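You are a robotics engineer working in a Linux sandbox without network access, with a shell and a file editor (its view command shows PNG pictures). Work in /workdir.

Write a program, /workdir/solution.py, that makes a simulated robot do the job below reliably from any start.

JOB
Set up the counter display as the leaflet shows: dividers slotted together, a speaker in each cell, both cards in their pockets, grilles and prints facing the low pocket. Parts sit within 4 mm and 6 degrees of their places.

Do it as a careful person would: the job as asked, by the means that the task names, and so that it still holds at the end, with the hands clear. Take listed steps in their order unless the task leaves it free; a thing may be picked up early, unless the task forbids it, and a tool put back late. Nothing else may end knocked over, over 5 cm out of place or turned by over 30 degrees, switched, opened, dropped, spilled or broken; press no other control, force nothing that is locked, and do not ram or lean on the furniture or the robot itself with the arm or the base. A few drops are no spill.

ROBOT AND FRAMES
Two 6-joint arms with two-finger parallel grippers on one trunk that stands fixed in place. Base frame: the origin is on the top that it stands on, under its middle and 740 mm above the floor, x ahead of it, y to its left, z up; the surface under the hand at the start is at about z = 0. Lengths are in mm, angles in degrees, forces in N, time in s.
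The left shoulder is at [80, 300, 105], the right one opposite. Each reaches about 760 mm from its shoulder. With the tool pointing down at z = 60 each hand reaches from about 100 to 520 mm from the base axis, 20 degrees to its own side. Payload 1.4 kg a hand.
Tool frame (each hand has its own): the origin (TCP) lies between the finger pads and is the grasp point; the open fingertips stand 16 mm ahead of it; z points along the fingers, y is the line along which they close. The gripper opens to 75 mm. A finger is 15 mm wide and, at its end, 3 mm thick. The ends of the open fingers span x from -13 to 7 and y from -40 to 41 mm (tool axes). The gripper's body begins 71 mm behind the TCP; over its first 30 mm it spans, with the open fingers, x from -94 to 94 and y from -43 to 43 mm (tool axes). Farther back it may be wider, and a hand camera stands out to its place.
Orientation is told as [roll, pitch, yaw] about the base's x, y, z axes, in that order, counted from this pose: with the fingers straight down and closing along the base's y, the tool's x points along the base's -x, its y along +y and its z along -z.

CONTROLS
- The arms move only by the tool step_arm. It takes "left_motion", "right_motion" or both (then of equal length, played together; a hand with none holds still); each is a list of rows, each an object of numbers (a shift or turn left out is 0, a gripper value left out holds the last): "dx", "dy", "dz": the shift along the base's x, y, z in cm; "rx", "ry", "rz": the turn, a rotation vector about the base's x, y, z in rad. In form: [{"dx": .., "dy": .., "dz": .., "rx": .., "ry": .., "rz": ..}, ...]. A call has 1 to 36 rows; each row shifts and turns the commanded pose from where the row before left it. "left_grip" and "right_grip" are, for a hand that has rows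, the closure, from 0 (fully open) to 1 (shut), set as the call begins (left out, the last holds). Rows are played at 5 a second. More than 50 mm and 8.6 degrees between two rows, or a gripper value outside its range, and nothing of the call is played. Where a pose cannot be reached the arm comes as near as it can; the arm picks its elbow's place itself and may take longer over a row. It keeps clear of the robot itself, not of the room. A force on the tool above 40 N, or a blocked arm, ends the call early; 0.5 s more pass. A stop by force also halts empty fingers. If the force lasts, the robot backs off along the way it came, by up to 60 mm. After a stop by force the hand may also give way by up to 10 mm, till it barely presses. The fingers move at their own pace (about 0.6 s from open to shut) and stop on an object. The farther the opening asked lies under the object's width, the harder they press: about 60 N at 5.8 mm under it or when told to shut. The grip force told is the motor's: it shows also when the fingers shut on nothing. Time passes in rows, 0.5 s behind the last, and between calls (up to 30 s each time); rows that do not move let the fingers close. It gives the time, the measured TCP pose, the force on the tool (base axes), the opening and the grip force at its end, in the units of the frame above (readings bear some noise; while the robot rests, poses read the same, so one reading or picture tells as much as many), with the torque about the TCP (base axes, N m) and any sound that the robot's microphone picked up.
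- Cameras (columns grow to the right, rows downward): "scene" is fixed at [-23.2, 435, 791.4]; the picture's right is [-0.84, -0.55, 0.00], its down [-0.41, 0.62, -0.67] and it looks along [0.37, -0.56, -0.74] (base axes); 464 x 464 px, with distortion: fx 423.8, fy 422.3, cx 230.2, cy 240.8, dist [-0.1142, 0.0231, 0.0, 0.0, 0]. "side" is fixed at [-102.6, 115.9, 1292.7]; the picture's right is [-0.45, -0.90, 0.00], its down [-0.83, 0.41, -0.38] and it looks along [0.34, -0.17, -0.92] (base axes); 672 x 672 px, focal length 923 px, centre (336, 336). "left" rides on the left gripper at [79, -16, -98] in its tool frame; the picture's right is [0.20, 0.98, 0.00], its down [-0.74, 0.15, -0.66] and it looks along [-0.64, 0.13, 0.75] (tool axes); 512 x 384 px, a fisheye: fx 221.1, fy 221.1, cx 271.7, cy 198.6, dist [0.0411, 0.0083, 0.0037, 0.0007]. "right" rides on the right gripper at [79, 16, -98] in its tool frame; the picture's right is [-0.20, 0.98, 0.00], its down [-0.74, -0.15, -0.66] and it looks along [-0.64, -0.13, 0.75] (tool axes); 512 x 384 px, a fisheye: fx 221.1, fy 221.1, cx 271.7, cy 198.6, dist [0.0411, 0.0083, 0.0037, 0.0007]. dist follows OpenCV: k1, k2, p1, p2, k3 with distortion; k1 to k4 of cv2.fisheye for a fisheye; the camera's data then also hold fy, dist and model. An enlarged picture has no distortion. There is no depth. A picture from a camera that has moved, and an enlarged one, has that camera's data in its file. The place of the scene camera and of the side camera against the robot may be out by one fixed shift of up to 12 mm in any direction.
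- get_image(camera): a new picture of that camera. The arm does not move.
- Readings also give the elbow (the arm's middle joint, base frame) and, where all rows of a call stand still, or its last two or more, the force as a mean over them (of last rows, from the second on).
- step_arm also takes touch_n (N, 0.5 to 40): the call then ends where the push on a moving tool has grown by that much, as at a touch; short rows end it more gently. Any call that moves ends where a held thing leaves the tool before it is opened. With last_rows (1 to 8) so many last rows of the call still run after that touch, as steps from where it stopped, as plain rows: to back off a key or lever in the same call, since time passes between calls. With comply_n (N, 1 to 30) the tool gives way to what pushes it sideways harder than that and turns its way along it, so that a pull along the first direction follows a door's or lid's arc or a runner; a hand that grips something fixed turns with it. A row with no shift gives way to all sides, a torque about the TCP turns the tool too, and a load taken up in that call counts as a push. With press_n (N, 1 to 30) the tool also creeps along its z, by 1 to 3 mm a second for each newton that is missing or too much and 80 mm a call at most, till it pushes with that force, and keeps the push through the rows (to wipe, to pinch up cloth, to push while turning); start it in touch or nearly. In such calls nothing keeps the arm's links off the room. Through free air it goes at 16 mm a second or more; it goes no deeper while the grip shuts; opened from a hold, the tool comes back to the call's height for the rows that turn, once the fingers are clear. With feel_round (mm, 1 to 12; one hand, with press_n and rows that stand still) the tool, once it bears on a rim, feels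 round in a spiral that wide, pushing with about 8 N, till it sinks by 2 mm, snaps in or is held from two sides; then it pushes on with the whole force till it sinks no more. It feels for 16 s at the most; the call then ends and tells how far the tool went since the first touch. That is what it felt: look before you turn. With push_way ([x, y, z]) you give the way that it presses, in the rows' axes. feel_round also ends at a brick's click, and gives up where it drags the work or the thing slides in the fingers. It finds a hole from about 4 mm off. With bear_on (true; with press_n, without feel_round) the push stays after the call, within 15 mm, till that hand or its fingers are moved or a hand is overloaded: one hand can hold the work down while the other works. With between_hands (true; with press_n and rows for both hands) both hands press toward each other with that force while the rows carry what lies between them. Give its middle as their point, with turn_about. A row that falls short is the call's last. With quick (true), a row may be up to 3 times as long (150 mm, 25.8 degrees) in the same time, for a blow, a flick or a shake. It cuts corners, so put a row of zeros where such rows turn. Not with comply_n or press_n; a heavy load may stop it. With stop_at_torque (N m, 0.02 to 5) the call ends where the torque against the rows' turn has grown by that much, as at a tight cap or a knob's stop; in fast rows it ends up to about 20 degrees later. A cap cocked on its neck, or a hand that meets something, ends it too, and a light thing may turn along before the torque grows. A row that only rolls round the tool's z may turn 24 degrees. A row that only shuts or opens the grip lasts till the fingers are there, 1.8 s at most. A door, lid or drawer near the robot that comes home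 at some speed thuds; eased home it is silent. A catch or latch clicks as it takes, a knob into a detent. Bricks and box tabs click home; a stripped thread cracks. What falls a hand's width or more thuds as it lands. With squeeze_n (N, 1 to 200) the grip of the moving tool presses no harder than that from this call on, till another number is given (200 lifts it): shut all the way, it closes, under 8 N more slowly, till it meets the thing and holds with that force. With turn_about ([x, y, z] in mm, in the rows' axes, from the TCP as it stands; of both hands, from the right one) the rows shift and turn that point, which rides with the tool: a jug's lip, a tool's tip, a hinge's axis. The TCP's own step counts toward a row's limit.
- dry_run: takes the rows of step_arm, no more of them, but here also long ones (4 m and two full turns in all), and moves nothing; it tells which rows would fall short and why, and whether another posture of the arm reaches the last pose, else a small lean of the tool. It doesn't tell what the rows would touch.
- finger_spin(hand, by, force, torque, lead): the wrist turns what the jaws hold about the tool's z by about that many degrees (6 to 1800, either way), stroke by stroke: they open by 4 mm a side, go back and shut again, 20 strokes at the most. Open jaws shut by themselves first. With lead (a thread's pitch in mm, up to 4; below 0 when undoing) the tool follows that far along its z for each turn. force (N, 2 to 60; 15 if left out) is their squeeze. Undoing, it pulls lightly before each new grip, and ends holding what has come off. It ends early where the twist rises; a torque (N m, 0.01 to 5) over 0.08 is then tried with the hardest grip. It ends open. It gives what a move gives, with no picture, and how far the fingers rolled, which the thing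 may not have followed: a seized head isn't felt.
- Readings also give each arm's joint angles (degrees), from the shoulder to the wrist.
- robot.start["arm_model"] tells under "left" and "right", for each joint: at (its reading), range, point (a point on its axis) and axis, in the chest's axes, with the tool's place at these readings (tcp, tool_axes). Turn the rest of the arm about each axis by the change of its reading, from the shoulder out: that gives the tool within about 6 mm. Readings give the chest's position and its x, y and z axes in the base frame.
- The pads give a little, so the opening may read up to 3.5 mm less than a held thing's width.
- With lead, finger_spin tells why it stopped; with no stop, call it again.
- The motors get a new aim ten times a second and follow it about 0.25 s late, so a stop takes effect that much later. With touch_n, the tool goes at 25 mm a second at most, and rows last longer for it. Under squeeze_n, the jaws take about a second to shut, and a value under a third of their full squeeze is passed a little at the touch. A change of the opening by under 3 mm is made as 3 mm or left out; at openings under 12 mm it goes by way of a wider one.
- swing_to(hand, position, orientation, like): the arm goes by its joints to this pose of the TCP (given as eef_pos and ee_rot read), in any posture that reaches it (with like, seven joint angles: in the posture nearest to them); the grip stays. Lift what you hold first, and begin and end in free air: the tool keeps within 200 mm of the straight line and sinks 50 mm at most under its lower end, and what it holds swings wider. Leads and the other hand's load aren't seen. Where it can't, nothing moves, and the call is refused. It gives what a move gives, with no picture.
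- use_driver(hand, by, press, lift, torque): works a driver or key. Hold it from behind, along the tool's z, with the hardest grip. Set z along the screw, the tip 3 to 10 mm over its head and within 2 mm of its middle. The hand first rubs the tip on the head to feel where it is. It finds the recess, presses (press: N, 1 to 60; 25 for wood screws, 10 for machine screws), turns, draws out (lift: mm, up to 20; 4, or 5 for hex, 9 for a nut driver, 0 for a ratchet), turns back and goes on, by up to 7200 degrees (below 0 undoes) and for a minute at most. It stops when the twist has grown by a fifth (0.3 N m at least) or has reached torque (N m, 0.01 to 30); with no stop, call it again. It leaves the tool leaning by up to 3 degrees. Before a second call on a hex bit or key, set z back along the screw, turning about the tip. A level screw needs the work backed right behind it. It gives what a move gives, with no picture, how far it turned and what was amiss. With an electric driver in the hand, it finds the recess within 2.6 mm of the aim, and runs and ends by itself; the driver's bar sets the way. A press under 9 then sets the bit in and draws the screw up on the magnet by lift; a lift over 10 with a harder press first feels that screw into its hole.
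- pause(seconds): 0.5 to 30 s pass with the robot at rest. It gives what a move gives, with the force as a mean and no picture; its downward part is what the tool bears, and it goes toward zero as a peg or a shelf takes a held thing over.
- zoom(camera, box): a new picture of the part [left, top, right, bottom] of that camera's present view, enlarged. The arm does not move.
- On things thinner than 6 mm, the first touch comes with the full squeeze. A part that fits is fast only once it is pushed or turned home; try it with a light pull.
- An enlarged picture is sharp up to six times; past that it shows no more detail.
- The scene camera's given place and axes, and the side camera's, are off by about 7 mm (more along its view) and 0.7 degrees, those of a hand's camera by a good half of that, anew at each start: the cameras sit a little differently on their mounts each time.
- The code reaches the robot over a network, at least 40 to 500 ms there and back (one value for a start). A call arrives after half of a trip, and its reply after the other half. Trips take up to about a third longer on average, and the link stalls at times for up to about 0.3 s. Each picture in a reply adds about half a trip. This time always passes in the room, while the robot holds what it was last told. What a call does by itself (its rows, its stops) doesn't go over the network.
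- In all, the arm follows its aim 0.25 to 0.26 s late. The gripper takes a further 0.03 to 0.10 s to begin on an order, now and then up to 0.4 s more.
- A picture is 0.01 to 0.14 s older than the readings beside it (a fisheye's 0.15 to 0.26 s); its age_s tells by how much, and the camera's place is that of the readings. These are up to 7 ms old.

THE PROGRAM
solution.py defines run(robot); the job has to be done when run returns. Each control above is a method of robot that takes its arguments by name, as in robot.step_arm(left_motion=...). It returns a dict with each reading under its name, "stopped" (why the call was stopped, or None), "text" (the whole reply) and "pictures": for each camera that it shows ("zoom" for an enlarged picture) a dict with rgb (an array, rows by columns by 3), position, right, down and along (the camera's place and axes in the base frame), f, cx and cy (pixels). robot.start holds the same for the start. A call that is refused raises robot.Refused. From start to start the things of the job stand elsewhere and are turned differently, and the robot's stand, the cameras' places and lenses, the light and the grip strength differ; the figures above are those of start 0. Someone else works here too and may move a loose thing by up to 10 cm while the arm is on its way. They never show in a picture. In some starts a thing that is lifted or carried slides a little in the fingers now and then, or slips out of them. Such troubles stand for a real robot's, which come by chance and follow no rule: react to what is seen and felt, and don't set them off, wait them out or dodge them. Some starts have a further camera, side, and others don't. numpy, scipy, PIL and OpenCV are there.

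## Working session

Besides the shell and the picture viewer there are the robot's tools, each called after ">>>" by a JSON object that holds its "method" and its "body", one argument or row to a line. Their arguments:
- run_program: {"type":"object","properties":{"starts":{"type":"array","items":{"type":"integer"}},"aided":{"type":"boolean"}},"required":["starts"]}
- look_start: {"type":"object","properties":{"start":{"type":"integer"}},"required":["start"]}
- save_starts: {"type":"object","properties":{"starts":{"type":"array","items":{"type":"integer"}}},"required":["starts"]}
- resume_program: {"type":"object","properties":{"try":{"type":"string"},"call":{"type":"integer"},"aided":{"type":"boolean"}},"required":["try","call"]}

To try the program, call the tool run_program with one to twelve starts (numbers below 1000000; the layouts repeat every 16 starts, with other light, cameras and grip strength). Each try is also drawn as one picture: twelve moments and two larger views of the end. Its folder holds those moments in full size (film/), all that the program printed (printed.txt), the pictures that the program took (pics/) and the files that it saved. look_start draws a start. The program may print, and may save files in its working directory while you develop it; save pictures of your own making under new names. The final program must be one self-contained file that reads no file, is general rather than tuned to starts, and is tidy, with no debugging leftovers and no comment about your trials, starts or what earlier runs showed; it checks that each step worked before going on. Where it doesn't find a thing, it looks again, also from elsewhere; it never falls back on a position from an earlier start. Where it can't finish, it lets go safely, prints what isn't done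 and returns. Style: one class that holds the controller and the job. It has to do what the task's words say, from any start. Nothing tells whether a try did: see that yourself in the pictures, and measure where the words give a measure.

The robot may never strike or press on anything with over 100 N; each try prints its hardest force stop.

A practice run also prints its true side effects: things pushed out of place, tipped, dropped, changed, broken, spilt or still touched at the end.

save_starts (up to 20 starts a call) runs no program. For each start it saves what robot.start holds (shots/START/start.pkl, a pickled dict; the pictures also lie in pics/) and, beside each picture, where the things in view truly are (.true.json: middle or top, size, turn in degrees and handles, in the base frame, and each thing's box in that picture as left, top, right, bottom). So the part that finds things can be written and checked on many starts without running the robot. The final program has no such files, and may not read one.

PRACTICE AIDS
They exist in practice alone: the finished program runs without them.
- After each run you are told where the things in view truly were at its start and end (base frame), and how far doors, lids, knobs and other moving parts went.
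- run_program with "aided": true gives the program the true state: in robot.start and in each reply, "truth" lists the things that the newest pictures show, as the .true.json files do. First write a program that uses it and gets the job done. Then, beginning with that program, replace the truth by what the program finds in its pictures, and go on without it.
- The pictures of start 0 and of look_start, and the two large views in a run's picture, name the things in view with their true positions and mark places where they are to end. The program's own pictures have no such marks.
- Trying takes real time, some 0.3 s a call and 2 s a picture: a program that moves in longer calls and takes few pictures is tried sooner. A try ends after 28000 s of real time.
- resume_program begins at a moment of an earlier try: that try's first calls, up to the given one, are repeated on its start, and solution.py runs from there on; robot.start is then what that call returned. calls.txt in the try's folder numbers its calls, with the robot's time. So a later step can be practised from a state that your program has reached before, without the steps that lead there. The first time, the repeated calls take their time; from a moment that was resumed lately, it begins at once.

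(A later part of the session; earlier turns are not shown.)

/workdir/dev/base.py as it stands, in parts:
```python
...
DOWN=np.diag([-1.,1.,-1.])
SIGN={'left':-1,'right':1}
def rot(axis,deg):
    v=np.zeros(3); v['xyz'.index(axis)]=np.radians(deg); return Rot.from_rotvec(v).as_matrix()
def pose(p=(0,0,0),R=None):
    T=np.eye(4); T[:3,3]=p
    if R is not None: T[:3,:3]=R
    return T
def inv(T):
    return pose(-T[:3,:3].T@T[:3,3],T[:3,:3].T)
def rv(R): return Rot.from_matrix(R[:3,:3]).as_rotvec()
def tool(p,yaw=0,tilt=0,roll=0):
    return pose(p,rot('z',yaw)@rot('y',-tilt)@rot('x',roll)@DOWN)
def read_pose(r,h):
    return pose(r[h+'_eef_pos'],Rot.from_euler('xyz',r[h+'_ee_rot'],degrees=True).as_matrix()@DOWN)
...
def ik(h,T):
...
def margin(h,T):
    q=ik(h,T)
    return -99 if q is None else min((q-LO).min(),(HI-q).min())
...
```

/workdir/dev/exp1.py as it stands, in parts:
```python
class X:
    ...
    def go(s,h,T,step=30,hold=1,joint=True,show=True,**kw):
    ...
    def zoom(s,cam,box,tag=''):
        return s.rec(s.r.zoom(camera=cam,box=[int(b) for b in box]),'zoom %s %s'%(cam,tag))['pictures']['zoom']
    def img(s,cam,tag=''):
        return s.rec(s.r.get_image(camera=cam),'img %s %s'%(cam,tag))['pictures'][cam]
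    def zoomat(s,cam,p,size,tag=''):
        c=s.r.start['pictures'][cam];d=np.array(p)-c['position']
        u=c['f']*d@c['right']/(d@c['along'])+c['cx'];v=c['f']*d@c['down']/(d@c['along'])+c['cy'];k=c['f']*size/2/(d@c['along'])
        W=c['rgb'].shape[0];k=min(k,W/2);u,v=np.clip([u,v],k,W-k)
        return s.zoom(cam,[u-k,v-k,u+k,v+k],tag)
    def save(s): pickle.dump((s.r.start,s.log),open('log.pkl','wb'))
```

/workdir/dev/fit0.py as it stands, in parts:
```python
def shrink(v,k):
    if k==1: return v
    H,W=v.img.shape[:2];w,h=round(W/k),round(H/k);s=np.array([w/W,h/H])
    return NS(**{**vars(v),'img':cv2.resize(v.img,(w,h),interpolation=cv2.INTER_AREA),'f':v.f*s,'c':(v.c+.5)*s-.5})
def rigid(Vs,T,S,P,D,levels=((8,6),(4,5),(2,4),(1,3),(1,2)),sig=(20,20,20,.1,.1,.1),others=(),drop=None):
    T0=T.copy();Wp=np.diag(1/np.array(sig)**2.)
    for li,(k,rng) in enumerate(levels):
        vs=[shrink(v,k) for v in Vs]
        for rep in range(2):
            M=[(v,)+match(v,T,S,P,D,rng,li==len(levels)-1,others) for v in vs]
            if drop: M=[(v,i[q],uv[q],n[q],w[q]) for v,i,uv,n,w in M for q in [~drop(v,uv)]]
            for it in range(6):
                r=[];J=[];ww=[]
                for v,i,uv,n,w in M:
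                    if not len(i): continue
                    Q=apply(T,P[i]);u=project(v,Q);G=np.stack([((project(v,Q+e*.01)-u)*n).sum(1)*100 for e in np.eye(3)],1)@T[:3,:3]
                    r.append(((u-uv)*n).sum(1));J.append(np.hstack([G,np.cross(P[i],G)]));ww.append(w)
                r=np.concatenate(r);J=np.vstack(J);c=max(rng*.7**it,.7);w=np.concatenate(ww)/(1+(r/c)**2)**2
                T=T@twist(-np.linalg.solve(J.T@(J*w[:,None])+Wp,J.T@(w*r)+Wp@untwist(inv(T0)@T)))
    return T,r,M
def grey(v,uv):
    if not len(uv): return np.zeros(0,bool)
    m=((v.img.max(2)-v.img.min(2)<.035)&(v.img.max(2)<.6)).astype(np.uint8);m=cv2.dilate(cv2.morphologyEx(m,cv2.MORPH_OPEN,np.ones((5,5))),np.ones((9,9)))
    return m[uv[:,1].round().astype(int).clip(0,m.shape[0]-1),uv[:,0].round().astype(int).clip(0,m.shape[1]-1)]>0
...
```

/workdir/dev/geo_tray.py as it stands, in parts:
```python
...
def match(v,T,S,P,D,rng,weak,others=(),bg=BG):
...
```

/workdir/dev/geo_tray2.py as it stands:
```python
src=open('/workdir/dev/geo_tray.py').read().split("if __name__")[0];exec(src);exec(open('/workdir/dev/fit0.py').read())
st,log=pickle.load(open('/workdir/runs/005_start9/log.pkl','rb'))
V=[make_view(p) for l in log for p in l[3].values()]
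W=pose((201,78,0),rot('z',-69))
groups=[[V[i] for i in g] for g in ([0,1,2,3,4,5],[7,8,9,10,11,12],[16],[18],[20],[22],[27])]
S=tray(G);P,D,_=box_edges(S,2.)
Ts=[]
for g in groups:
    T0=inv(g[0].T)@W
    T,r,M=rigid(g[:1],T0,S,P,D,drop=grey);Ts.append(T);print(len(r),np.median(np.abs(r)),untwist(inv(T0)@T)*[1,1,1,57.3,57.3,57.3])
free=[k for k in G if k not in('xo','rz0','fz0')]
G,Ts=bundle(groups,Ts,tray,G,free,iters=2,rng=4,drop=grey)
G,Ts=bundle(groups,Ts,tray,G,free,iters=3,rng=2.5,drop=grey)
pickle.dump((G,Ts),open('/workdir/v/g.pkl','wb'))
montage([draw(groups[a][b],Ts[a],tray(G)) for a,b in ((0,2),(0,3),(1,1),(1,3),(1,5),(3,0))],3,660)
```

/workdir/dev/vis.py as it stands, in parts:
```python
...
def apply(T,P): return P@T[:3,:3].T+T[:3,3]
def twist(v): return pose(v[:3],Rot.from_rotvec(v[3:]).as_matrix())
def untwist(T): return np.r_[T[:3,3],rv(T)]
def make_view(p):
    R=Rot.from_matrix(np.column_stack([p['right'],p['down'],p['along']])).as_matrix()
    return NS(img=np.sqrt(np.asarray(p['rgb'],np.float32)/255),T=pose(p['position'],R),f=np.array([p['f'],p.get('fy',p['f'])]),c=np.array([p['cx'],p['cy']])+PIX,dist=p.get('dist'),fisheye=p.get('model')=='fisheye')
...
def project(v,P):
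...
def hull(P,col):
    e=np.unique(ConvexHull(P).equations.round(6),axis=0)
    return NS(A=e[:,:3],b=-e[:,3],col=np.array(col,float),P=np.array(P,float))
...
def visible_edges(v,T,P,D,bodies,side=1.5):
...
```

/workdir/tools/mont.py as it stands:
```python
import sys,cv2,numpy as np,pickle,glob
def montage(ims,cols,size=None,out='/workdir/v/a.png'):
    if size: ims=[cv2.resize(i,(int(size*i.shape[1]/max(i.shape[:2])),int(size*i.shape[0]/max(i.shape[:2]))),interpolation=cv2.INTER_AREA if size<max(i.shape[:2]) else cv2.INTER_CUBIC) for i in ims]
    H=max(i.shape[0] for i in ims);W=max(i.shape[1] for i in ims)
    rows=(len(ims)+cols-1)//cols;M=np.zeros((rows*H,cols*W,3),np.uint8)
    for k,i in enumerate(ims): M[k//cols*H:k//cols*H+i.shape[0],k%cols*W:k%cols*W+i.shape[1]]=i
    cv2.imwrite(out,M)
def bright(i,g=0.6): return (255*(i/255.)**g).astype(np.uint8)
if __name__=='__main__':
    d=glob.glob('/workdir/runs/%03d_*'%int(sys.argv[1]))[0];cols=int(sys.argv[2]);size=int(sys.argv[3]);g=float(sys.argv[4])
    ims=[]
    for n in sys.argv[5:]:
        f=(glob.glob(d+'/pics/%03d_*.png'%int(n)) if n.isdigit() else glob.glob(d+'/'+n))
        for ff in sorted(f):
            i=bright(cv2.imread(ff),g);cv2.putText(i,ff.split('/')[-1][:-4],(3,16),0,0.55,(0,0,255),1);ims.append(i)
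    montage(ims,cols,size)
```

View /workdir/v/a.png

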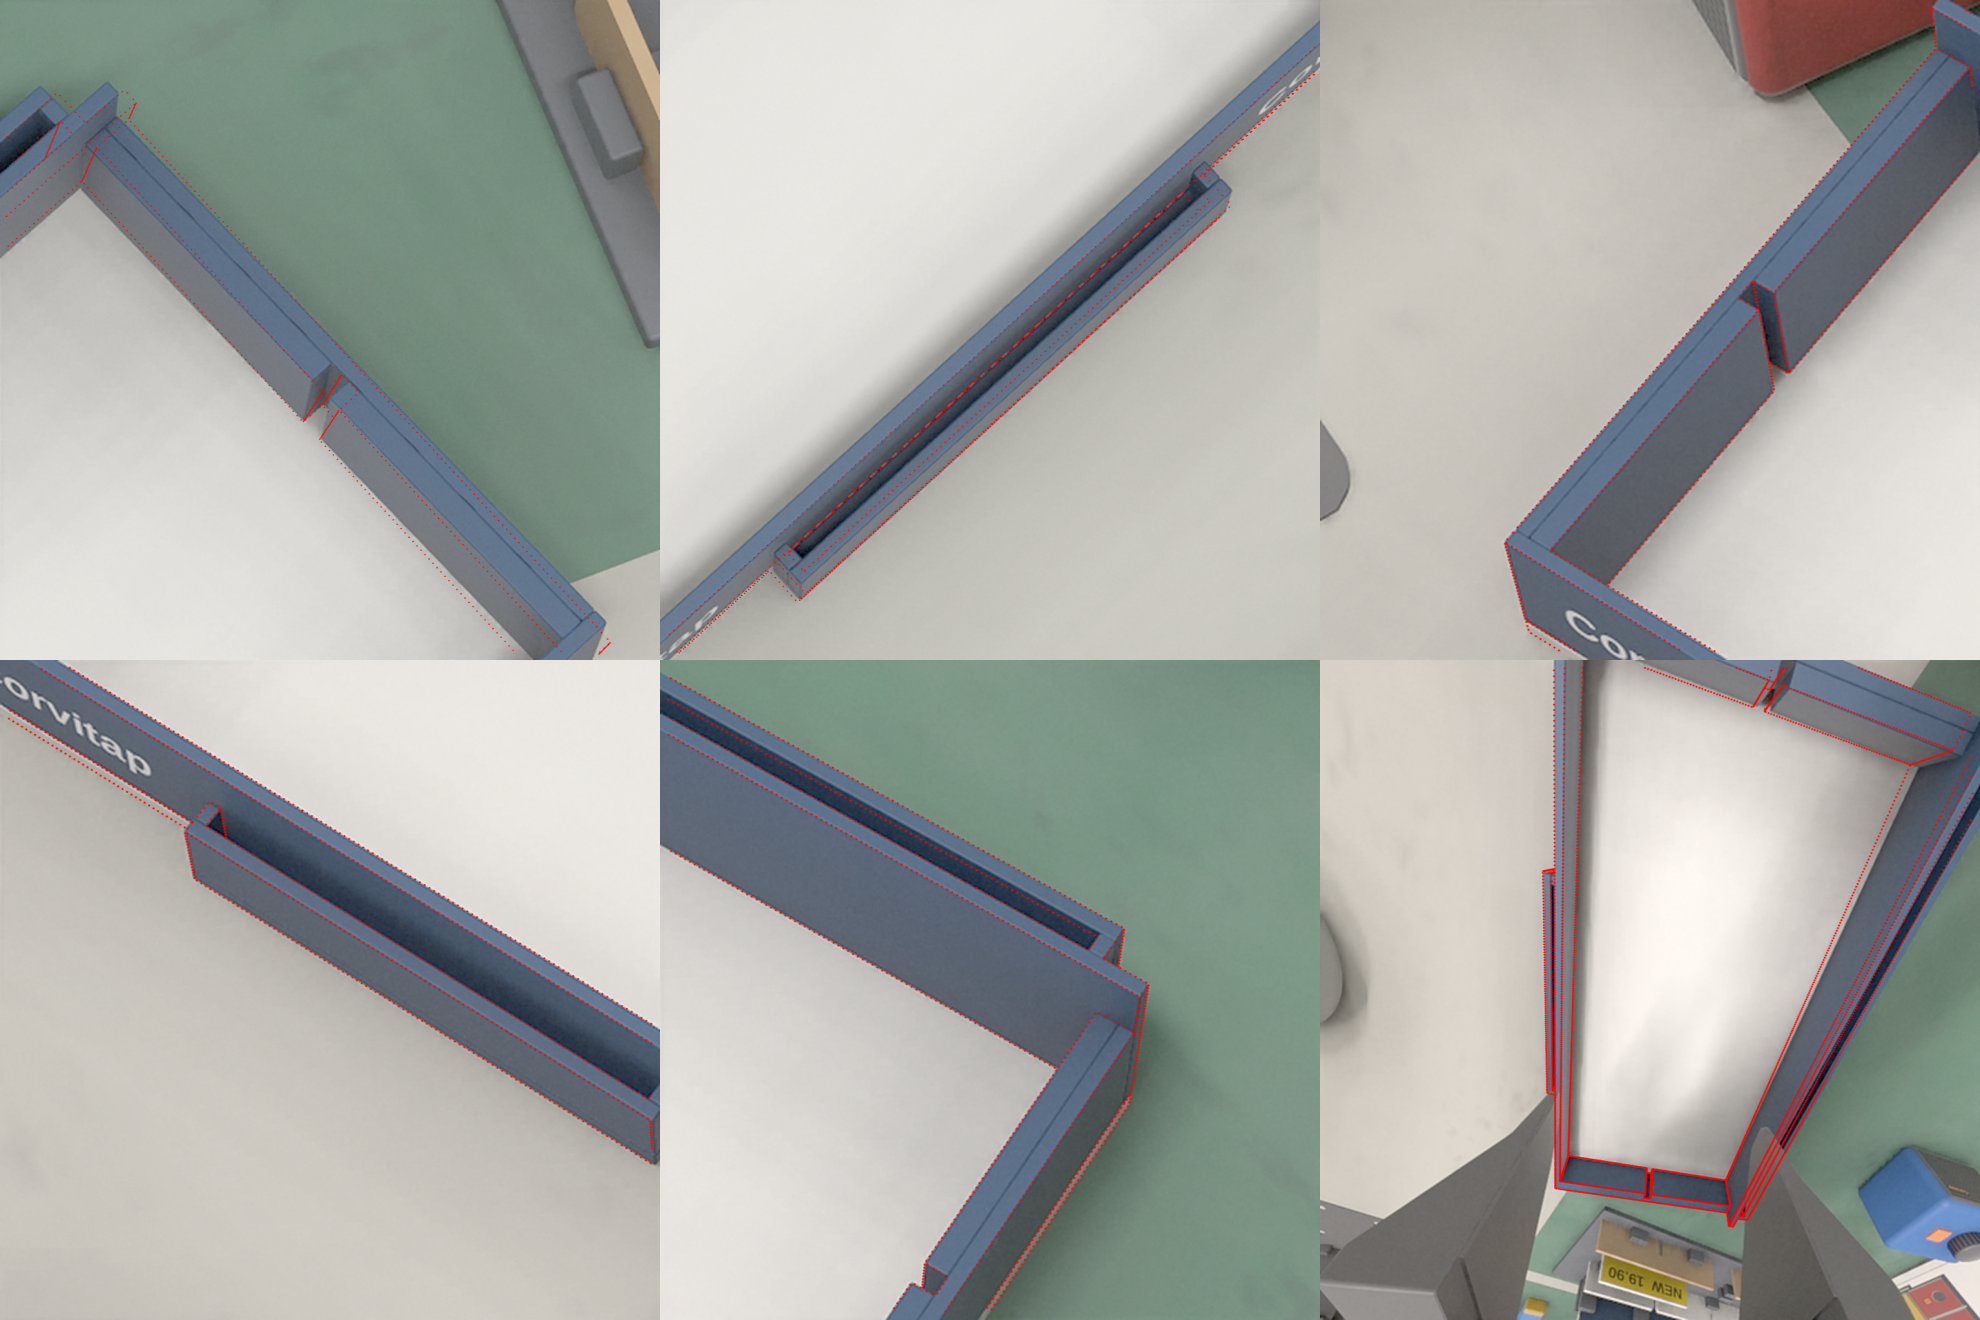

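```bash
cd /workdir; python3 - <<'E'
s=open('dev/fit0.py').read()
a=s.index('def rigid');b=s.index('def grey')
s=s[:a]+'''def skew(p): return np.array([[0,-p[2],p[1]],[p[2],0,-p[0]],[-p[1],p[0],0]])
def adj(T):
    A=np.zeros((6,6));A[:3,:3]=A[3:,3:]=T[:3,:3];A[:3,3:]=skew(T[:3,3])@T[:3,:3];return A
def spread(mm,deg,frame=np.eye(4)):
    A=adj(frame);return A@np.diag(np.r_[np.ones(3)*mm,np.radians(np.ones(3)*deg)]**2)@A.T
def rigid(Vs,T,S,P,D,cov,levels=((8,6),(4,6),(2,6),(1,6),(1,2)),others=(),drop=None):
    T0=T.copy();Wp=np.linalg.inv(cov)
    for li,(k,rng) in enumerate(levels):
        vs=[shrink(v,k) for v in Vs];last=li==len(levels)-1
        for rep in range(3):
            M=[(v,)+match(v,T,S,P,D,rng,last,others) for v in vs]
            if drop: M=[(v,i[q],uv[q],n[q],w[q]) for v,i,uv,n,w in M for q in [~drop(v,uv)]]
            Tb=T
            for it in range(4):
                r=[];J=[];ww=[]
                for v,i,uv,n,w in M:
                    if not len(i): continue
                    Q=apply(T,P[i]);u=project(v,Q);G=np.stack([((project(v,Q+e*.01)-u)*n).sum(1)*100 for e in np.eye(3)],1)@T[:3,:3]
                    r.append(((u-uv)*n).sum(1));J.append(np.hstack([G,np.cross(P[i],G)]));ww.append(w)
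                r=np.concatenate(r);J=np.vstack(J);c=max(rng*.75**(it+rep),.7 if last else 2);w=np.concatenate(ww)/(1+(r/c)**2)**2*(300 if last else 20)/len(r)
                T=T@twist(-np.linalg.solve(J.T@(J*w[:,None])+Wp,J.T@(w*r)+Wp@untwist(inv(T0)@T)))
            if np.abs(J@untwist(inv(Tb)@T)).mean()<.15: break
    return T,r,M
'''+s[b:]
open('dev/fit0.py','w').write(s)
s=open('dev/geo_tray2.py').read()
s=s.replace("T,r,M=rigid(g[:1],T0,S,P,D,drop=grey)","T,r,M=rigid(g[:1],T0,S,P,D,spread(10,.7,inv(T0)) if len(g)>1 else spread(10,2,pose((0,0,100))),drop=grey)")
s=s.replace("free=[k for k in G if k not in('xo','rz0','fz0')]","free=[k for k in G if k not in('xo','rz0','fz0')]")
open('dev/geo_tray2.py','w').write(s)
E
sed -i 's/fh=21,/fh=18,/' dev/geo_tray.py; sed -i 's/((0,2),(0,3),(1,1),(1,3),(1,5),(3,0))\],3,660/((0,2),(0,4),(3,0))],3,660/' dev/geo_tray2.py; time python3 dev/geo_tray2.py 2>&1 | grep -v Warn
```

```text
1881 0.3673626075991464 [-2.72 -5.32 -5.53  0.16  0.28  0.61]
1610 0.12618565182657232 [ 8.53 13.38  1.16  0.83  0.13 -0.28]
575 0.29651109378289175 [-15.91  -1.06  -2.53  -0.61   2.15  -0.61]
682 0.21126868236085106 [-16.23   3.47   0.74  -0.58   1.1   -0.44]
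1483 0.29564464573369476 [-6.27  2.    1.02 -1.17  1.83 -0.52]
865 0.43829938072328223 [-18.07  13.08   0.59   0.08   1.03  -0.9 ]
386 0.3067696307726542 [-12.73   4.16  -0.97  -1.02   2.87  -0.5 ]
0 n 14121 med 0.223
1 n 13898 med 0.214
{'xo': 113.5, 'yo': 61.16, 'yi': 58.21, 'hf': 4.2, 'hfr': 29.8, 'rpo': 104.67, 'rpi': 101.88, 'ry1': 65.25, 'ry2': 68.36, 'rz0': 4.0, 'rh': 41.69, 'fpo': 49.46, 'fpi': 46.87, 'fy1': 65.33, 'fy2': 68.23, 'fz0': 4.0, 'fh': 17.83, 'xw': 110.63, 'xi': 106.15, 'gw': 2.12, 'hs': 30.08, 'hl': 30.05}
0 n 13815 med 0.192
1 n 13546 med 0.181
2 n 13809 med 0.19
{'xo': 113.5, 'yo': 61.16, 'yi': 58.19, 'hf': 4.21, 'hfr': 29.78, 'rpo': 104.67, 'rpi': 101.88, 'ry1': 65.26, 'ry2': 68.34, 'rz0': 4.0, 'rh': 41.72, 'fpo': 49.49, 'fpi': 46.86, 'fy1': 65.33, 'fy2': 68.23, 'fz0': 4.0, 'fh': 17.82, 'xw': 110.63, 'xi': 106.15, 'gw': 2.12, 'hs': 30.11, 'hl': 30.08}
real	0m29.935s
user	0m41.133s
sys	0m0.351s
```

View /workdir/v/a.png

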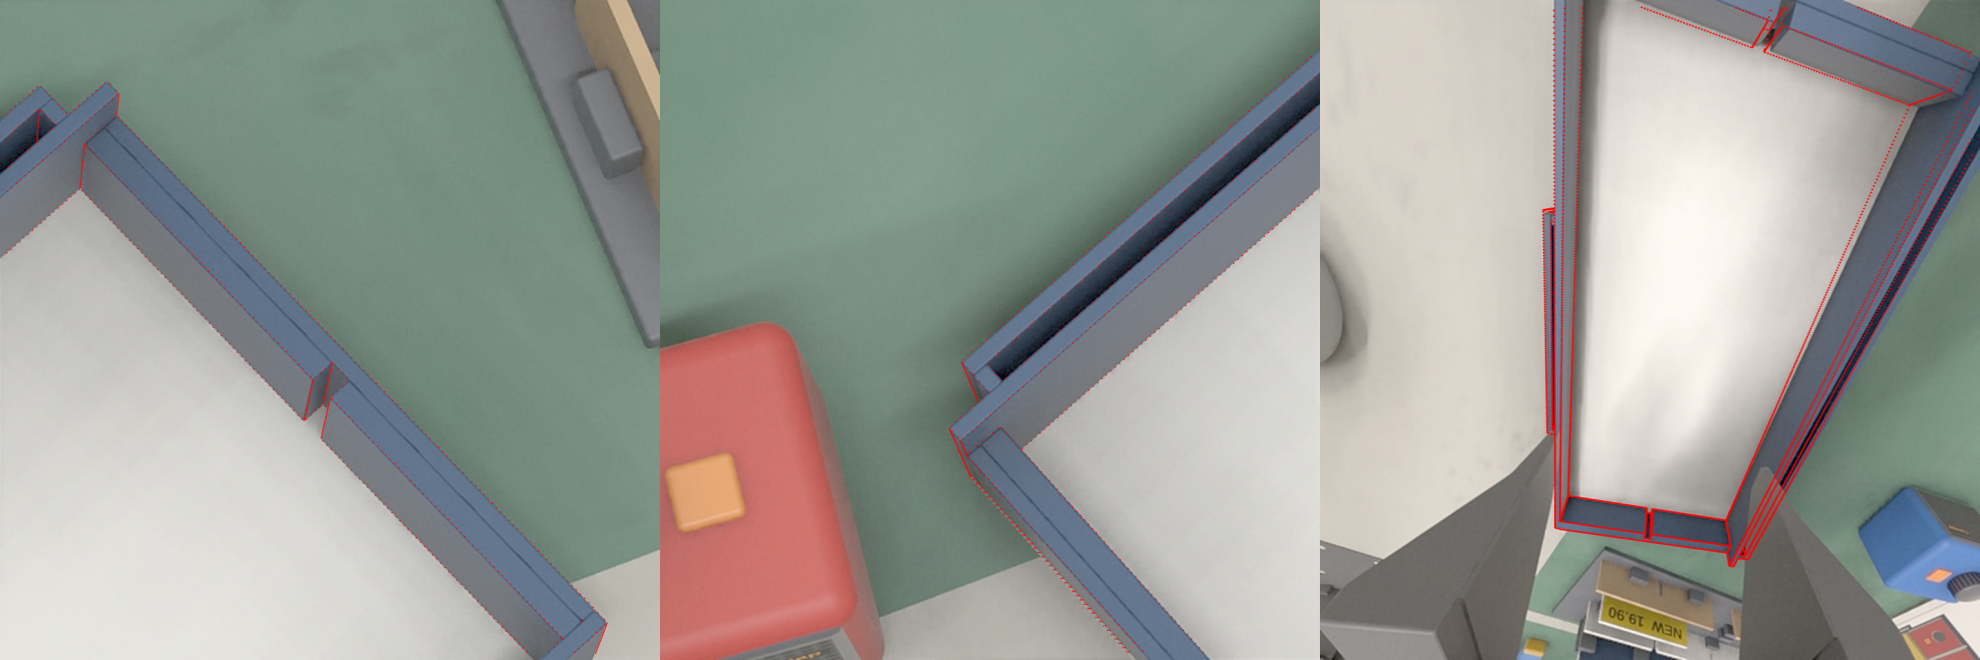

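```bash
cd /workdir; cat > dev/run2.py <<'E'
def run(robot):
    x=X(robot);rng=np.random.default_rng(1)
    try:
        x.go('left',tool((380,300,200),0,20),show=False);x.go('right',tool((380,-300,230),0,25),show=False)
        c=robot.start['pictures']['scene']['position'];p=np.array([355,400,260.])
        d=(c-p)/np.linalg.norm(c-p);roll=np.degrees(np.arcsin(d[2]))
        for spin in (0,90,-90):
            T=tool(p,0,0,roll)@pose((0,0,0),rot('z',spin))
            for t in range(0,60,5):
                T=pose(p,rot('x',roll)@rot('y',-t)@DOWN@rot('z',spin))
                if margin('left',T)>4: break
            print(spin,t,ik('left',T))
            x.go('left',T,show=False,left_grip=0)
            P=read_pose(x.last,'left')
            x.zoomat('scene',(P@[-10,0,-50,1])[:3],260,'hand');x.zoomat('scene',(P@[-10,0,-30,1])[:3],130,'finger')
        x.go('left',tool((300,330,200),30,20),show=False)
        for g in (0,.28,.6,.96,1):
            x.go('left',x.cmd['left'],left_grip=g,hold=5,show=False);print(g,x.last['left_grip_width'])
            x.img('left','grip');x.zoom('left',[80,84,380,384],'grip');x.zoom('left',[180,110,360,290],'grip')
        x.go('left',x.cmd['left'],left_grip=0,hold=3,show=False)
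        for cam in('side','scene'):
            x.zoomat(cam,(365,-140,40),330,'rack')
            for p in ((300,-124,25),(430,-124,25)): x.zoomat(cam,p,150,'rack')
            for p in ((162,220,34),(433,109,34),(264,205,34)): x.zoomat(cam,p,120,'speaker')
        tray=np.array([228,28,0.])
        for h in ('left','right'):
            n=0
            while n<16:
                yaw=-SIGN[h]*-60+rng.uniform(-110,110);tilt=rng.uniform(-10,30);roll=rng.uniform(-15,15)
                T=tool(tray+rot('z',yaw)@[rng.uniform(-10,50),rng.uniform(-30,30),rng.uniform(100,190)],yaw,tilt,roll)
                if margin(h,T)<3: continue
                if n==0: x.go(h,tool((280,-SIGN[h]*150,240),SIGN[h]*35,25),show=False)
                n+=1;x.go(h,T,show=False,hold=2);x.zoom(h,[110,0,410,300],'tray')
            x.go(h,tool((280,-SIGN[h]*150,240),SIGN[h]*35,25),show=False)
            if h=='left': x.go(h,tool((300,330,200),30,20),show=False)
        for T in (tool((330,-20,90),-70,-10),tool((420,-110,90),0,0),tool((340,-110,90),0,0)):
            if margin('right',T)>1:
                x.go('right',tool((300,-40,180),0,20),show=False)
                x.go('right',T);x.zoom('right',[110,0,410,300],'rack');x.zoom('right',[170,0,350,180],'rack')
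    finally: x.save()
E
cat dev/base.py dev/exp1.py dev/run2.py > solution.py
```

```text
(no output)
```

>>> {"method": "run_program", "body": {
  "starts": [3]
}}

```text
start 3: the program ran to its end; ended at 182 s after 126 calls; force stops 0; side effects: none; picture: runs/006_start3/film.png
truly, at the start (base frame, mm): blue display tray middle [228.0, 28.0, 21.0], turned 173.0 degrees; long divider middle [365.0, -156.0, 21.0], turned -180.0 degrees; short divider middle [436.0, -92.0, 21.0], turned -180.0 degrees; short divider middle [294.0, -92.0, 21.0], turned -180.0 degrees; small red speaker middle [433.0, 109.0, 34.0], turned -165.0 degrees; small red speaker middle [264.0, 205.0, 34.0], turned -105.0 degrees; small yellow speaker middle [300.0, 303.0, 34.0], turned 4.0 degrees; small yellow speaker middle [408.0, 280.0, 34.0], turned 5.0 degrees; small blue speaker middle [162.0, 220.0, 34.0], turned -126.0 degrees; small blue speaker middle [443.0, 427.0, 34.0], turned 82.0 degrees; header card middle [365.0, -188.0, 74.0], turned -180.0 degrees; price card middle [300.0, -124.0, 24.0], turned -180.0 degrees; circuit board middle [375.0, -295.0, 22.0], turned -93.0 degrees; white battery clip middle [305.0, -335.0, 7.0], turned -90.0 degrees; red wireless module middle [305.0, -268.0, 5.0], turned -90.0 degrees; battery pack middle [245.0, -300.0, 8.0], turned -86.0 degrees
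truly, at the end (base frame, mm): blue display tray middle [228.0, 28.0, 21.0], turned 173.0 degrees; long divider middle [365.0, -156.0, 21.0], turned -180.0 degrees; short divider middle [436.0, -92.0, 21.0], turned -180.0 degrees; short divider middle [294.0, -92.0, 21.0], turned -180.0 degrees; small red speaker middle [433.0, 109.0, 34.0], turned -165.0 degrees; small red speaker middle [264.0, 205.0, 34.0], turned -105.0 degrees; small yellow speaker middle [300.0, 303.0, 34.0], turned 4.0 degrees; small yellow speaker middle [408.0, 280.0, 34.0], turned 5.0 degrees; small blue speaker middle [162.0, 220.0, 34.0], turned -126.0 degrees; small blue speaker middle [443.0, 427.0, 34.0], turned 82.0 degrees; header card middle [365.0, -188.0, 74.0], turned -180.0 degrees; price card middle [300.0, -124.0, 24.0], turned -180.0 degrees; red wireless module middle [305.0, -268.0, 5.0], turned -90.0 degrees; circuit board middle [375.0, -295.0, 22.0], turned -93.0 degrees; battery pack middle [245.0, -300.0, 8.0], turned -86.0 degrees; white battery clip middle [305.0, -335.0, 7.0], turned -90.0 degrees
0 15 [  1.16   4.14  76.87  81.02 126.9  -10.07]
90 15 [  7.6   -5.8   94.92  77.72 128.63 -92.23]
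-90 15 [ -8.06  -4.61  81.75  78.79 123.58  69.38]
0 74.9
0.28 53.9
0.6 30.1
0.96 3.8
1 0.0
172.7 r cmd [330. -20.  90.] err [0.  0.1 3.5] [ 0.02 -0.62  0.6 ] dq [ 0.13 -0.37 -0.35  0.28  0.33 -0.49] F [-2.4, -1.9, 0.2]  
178.2 r cmd [ 420. -110.   90.] err [-0.9  0.4  2.3] [-0.4 -0.4 -0.4] dq [ 0.26 -0.41  0.1   0.12  0.53  0.66] F [-1.2, -1.3, 0.8]  
182.2 r cmd [ 340. -110.   90.] err [ 0.7 -0.7  6.2] [-0.1 -0.7 -0.2] dq [ 0.03 -0.58 -0.71  0.74  0.44  0.23] F [0.7, 0.5, 2.5]
```

```bash
cd /workdir; d=$(ls -d runs/* | tail -1); echo $d; ls $d/pics/*.png | xargs -n1 basename | sed 's/.png//;s/_zoom//' | tr '\n' ' '
```

```text
runs/006_start3
000_left 000_right 000_scene 000_side 005 006 008 009 012 013 016_left 017 018 021_left 022 023 025_left 026 027 029_left 030 031 034_left 035 036 038 039 040 041 042 043 044 045 046 047 048 049 053 056 058 061 063 065 068 071 073 076 079 081 084 086 088 091 098 100 103 105 108 110 113 115 118 120 122 125 127 130 132 134 139 140 143 144 148 149 
```

```bash
cd /workdir; python3 tools/mont.py 6 4 480 0.55 5 6 8 9 12 13 17 26 31 139 144 148
```

```text
(no output)
```

View /workdir/v/a.png

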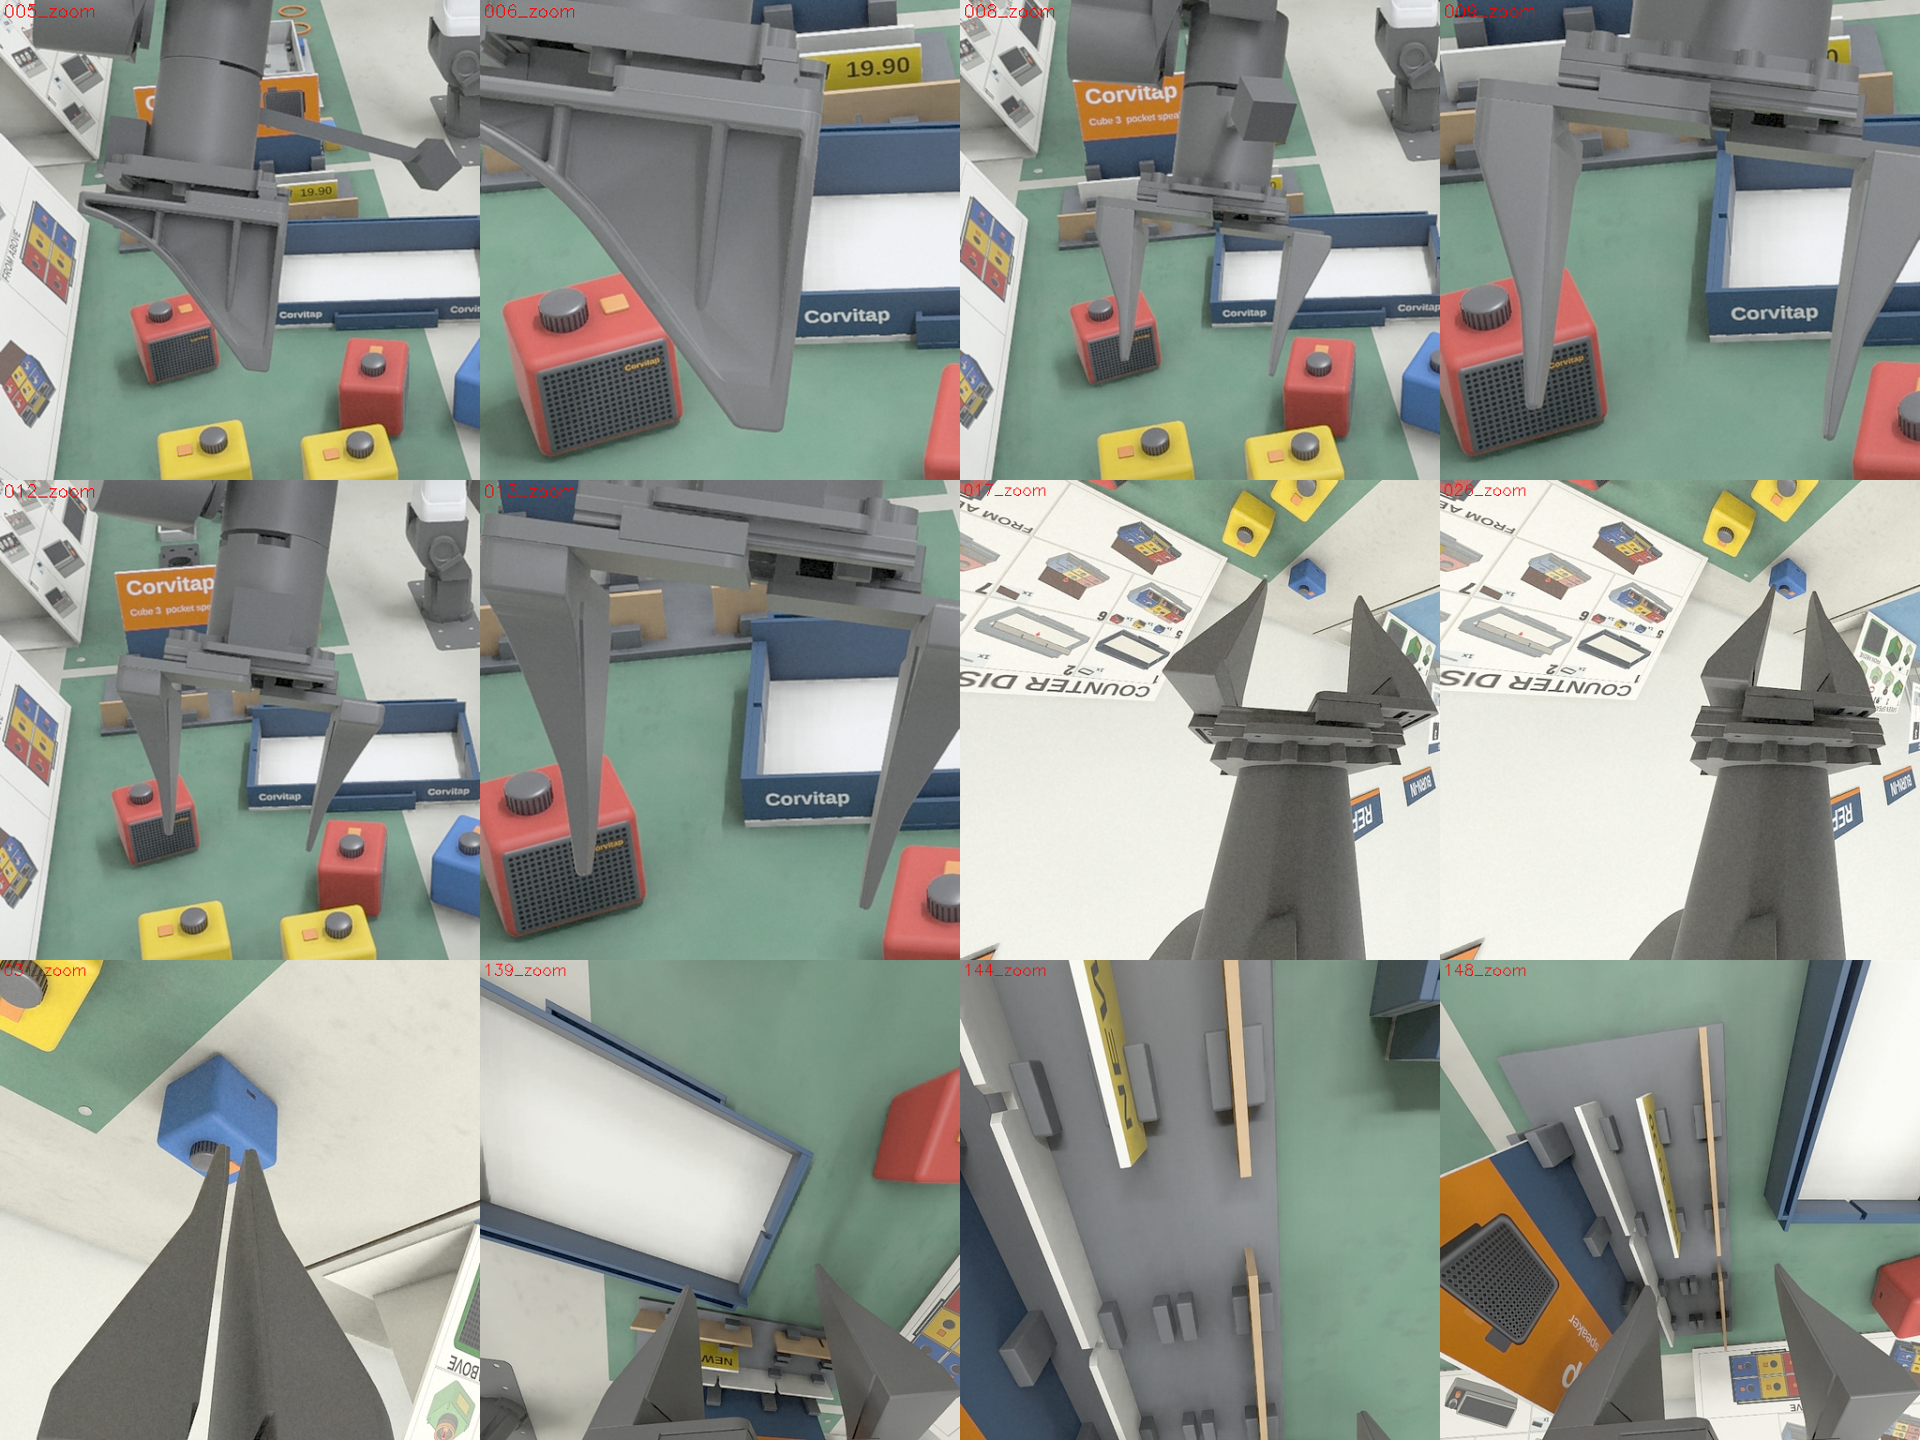

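```bash
cd /workdir; cat > dev/geo_finger.py <<'E'
src=open('/workdir/dev/geo_tray.py').read().split("if __name__")[0];exec(src);exec(open('/workdir/dev/fit0.py').read())
GREY=(.42,.42,.42)
F=dict(zt=16,xf0=7,xb0=-3,t0=3,z1=-8,xf1=7.5,xb1=-22,t1=6.5,z2=-52,xf2=7.5,xb2=-62,t2=20,z3=-63,xb3=-94,t3=22,i1=0,i2=1.5,i3=2.5,y0=0)
def sections(g):
    return [(g['zt'],g['xb0'],g['xf0'],0,g['t0']),(g['z1'],g['xb1'],g['xf1'],g['i1'],g['t1']),(g['z2'],g['xb2'],g['xf2'],g['i2'],g['t2']),(g['z3'],g['xb3'],g['xf2'],g['i3'],g['t3'])]
def fingers(g,w,solids=True):
    S=[];E=[]
    for s in(-1,1):
        Q=[np.array([[xb,s*(w/2+g['y0']+i),z],[xf,s*(w/2+g['y0']+i),z],[xf,s*(w/2+g['y0']+t),z],[xb,s*(w/2+g['y0']+t),z]]) for z,xb,xf,i,t in sections(g)]
        for a,b in zip(Q,Q[1:]):
            if solids: S.append(hull(np.vstack([a,b]),GREY))
            E+=[(a[k],b[k],14) for k in range(4)]
        E+=[(Q[0][k],Q[0][(k+1)%4],3) for k in range(4)]
    P=np.vstack([a+(b-a)*((np.arange(n)+.5)/n)[:,None] for a,b,n in E]);D=np.vstack([np.tile((b-a)/np.linalg.norm(b-a),(n,1)) for a,b,n in E])
    return S,P,D
def drawe(v,T,S,P,D):
    i,uv,n,ca,cb,na,nb,da,db=visible_edges(v,T,P,D,[(S,T)])
    im=(np.clip(v.img[:,:,::-1],0,1)*255).astype(np.uint8);im=cv2.resize(im,None,fx=2,fy=2,interpolation=cv2.INTER_CUBIC)
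    for p in uv: cv2.circle(im,tuple(((p*2+.5)*16).astype(int)),40,(0,0,255),-1,cv2.LINE_AA,4)
    return im
if __name__=='__main__':
    st,log=pickle.load(open('/workdir/runs/006_start3/log.pkl','rb'))
    O=[];last=None
    for tag,r,cmd,p in log:
        if 'left_eef_pos' in r: last=r
        if tag.startswith('zoom') and tag.split()[-1] in('grip','hand','finger'):
            v=make_view(p['zoom']);T=inv(v.T)@read_pose(last,'left')
            O.append((v,T,last['left_grip_width'],0 if 'grip' in tag else 1+len(O)//2))
    Ts={k:T for v,T,w,k in O};T0=dict(Ts);print('cam in tool',inv(Ts[0]).round(4).tolist())
    for k in Ts:
        v,T,w,_=[o for o in O if o[3]==k][0 if k else 1];S,P,D=fingers(F,w)
        Ts[k],r,M=rigid([v],T,S,P,D,spread(8,3) if k else spread(3,.3,inv(T)),levels=((8,6),(4,6),(2,6),(1,6)));print(k,np.median(abs(r)),untwist(inv(T)@Ts[k])*[1,1,1,57.3,57.3,57.3])
    free=[k for k in F if k not in('zt','xf0')]
    for it,rng in enumerate((14,10,8,6,4,3)):
        M=[]
        for v,_,w,k in O:
            S,P,D=fingers(F,w);M.append((k,v,w)+match(v,Ts[k],S,P,D,rng,False,bg=np.array([.75,.75,.7])))
        def res(x):
            g={**F,**dict(zip(free,x))};X=x[len(free):].reshape(-1,6);Tn={k:Ts[k]@twist(X[k]) for k in Ts}
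            return np.concatenate([np.sqrt(ww)*((project(v,apply(Tn[k],fingers(g,w,False)[1][i]))-uv)*n).sum(1) for k,v,w,i,uv,n,ww in M]+[(x[:len(free)]-[F[f] for f in free])*.3,(X*[.05,.05,.05,20,20,20]).ravel(),rv(inv(T0[0])@Tn[0])*300])
        o=least_squares(res,np.r_[[F[f] for f in free],np.zeros(6*len(Ts))],loss='cauchy',f_scale=rng/5,x_scale='jac',max_nfev=8)
        F={**F,**dict(zip(free,o.x))};Ts={k:Ts[k]@twist(o.x[len(free):].reshape(-1,6)[k]) for k in Ts}
    print(np.median(abs(o.fun)),{k:round(float(v),2) for k,v in F.items()});print([untwist(inv(T0[k])@Ts[k])*[1,1,1,57.3,57.3,57.3] for k in Ts]);print(inv(Ts[0])[:3,3])
    montage([drawe(O[j][0],Ts[O[j][3]],*fingers(F,O[j][2])) for j in(0,3,5,7,11,13)],3,500)
E
time python3 dev/geo_finger.py 2>&1 | grep -v Warn
```

```text
cam in tool [[0.2035, -0.7389, -0.6424, 77.9473], [0.9791, 0.1534, 0.1336, -17.6482], [-0.0002, -0.6561, 0.7547, -98.3324], [0.0, 0.0, 0.0, 1.0]]
1 0.7755810303304989 [ 9.24 24.04  1.76  0.58  4.46  7.24]
2 1.3115159982915743 [ 14.06  -8.   -13.29  -3.01  -9.04  -3.05]
3 0.9148626429463034 [-14.45   6.91  -2.62  -0.88  10.83   2.97]
0 0.9115133062502814 [-6.71 -3.85 -3.5  -0.83 -1.82  0.08]
0.3101285788915674 {'zt': 16.0, 'xf0': 7.0, 'xb0': -4.76, 't0': 2.99, 'z1': -11.92, 'xf1': 7.87, 'xb1': -28.7, 't1': 7.62, 'z2': -45.63, 'xf2': 7.45, 'xb2': -57.9, 't2': 22.3, 'z3': -55.59, 'xb3': -83.19, 't3': 25.69, 'i1': 0.91, 'i2': 2.94, 'i3': 3.79, 'y0': -0.06}
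[array([ 4.63,  5.48, -1.77,  0.28,  3.69,  3.92]), array([ 31.59,  -8.66, -19.36,  -3.53,  -3.65,  -4.25]), array([-7.84,  7.05, -0.84, -2.  ,  3.49,  2.33]), array([-6.97, -3.37, -4.41, -0.13,  0.02,  0.41])]
[ 84.85 -14.67 -93.92]
real	0m15.773s
user	0m18.987s
sys	0m0.223s
```

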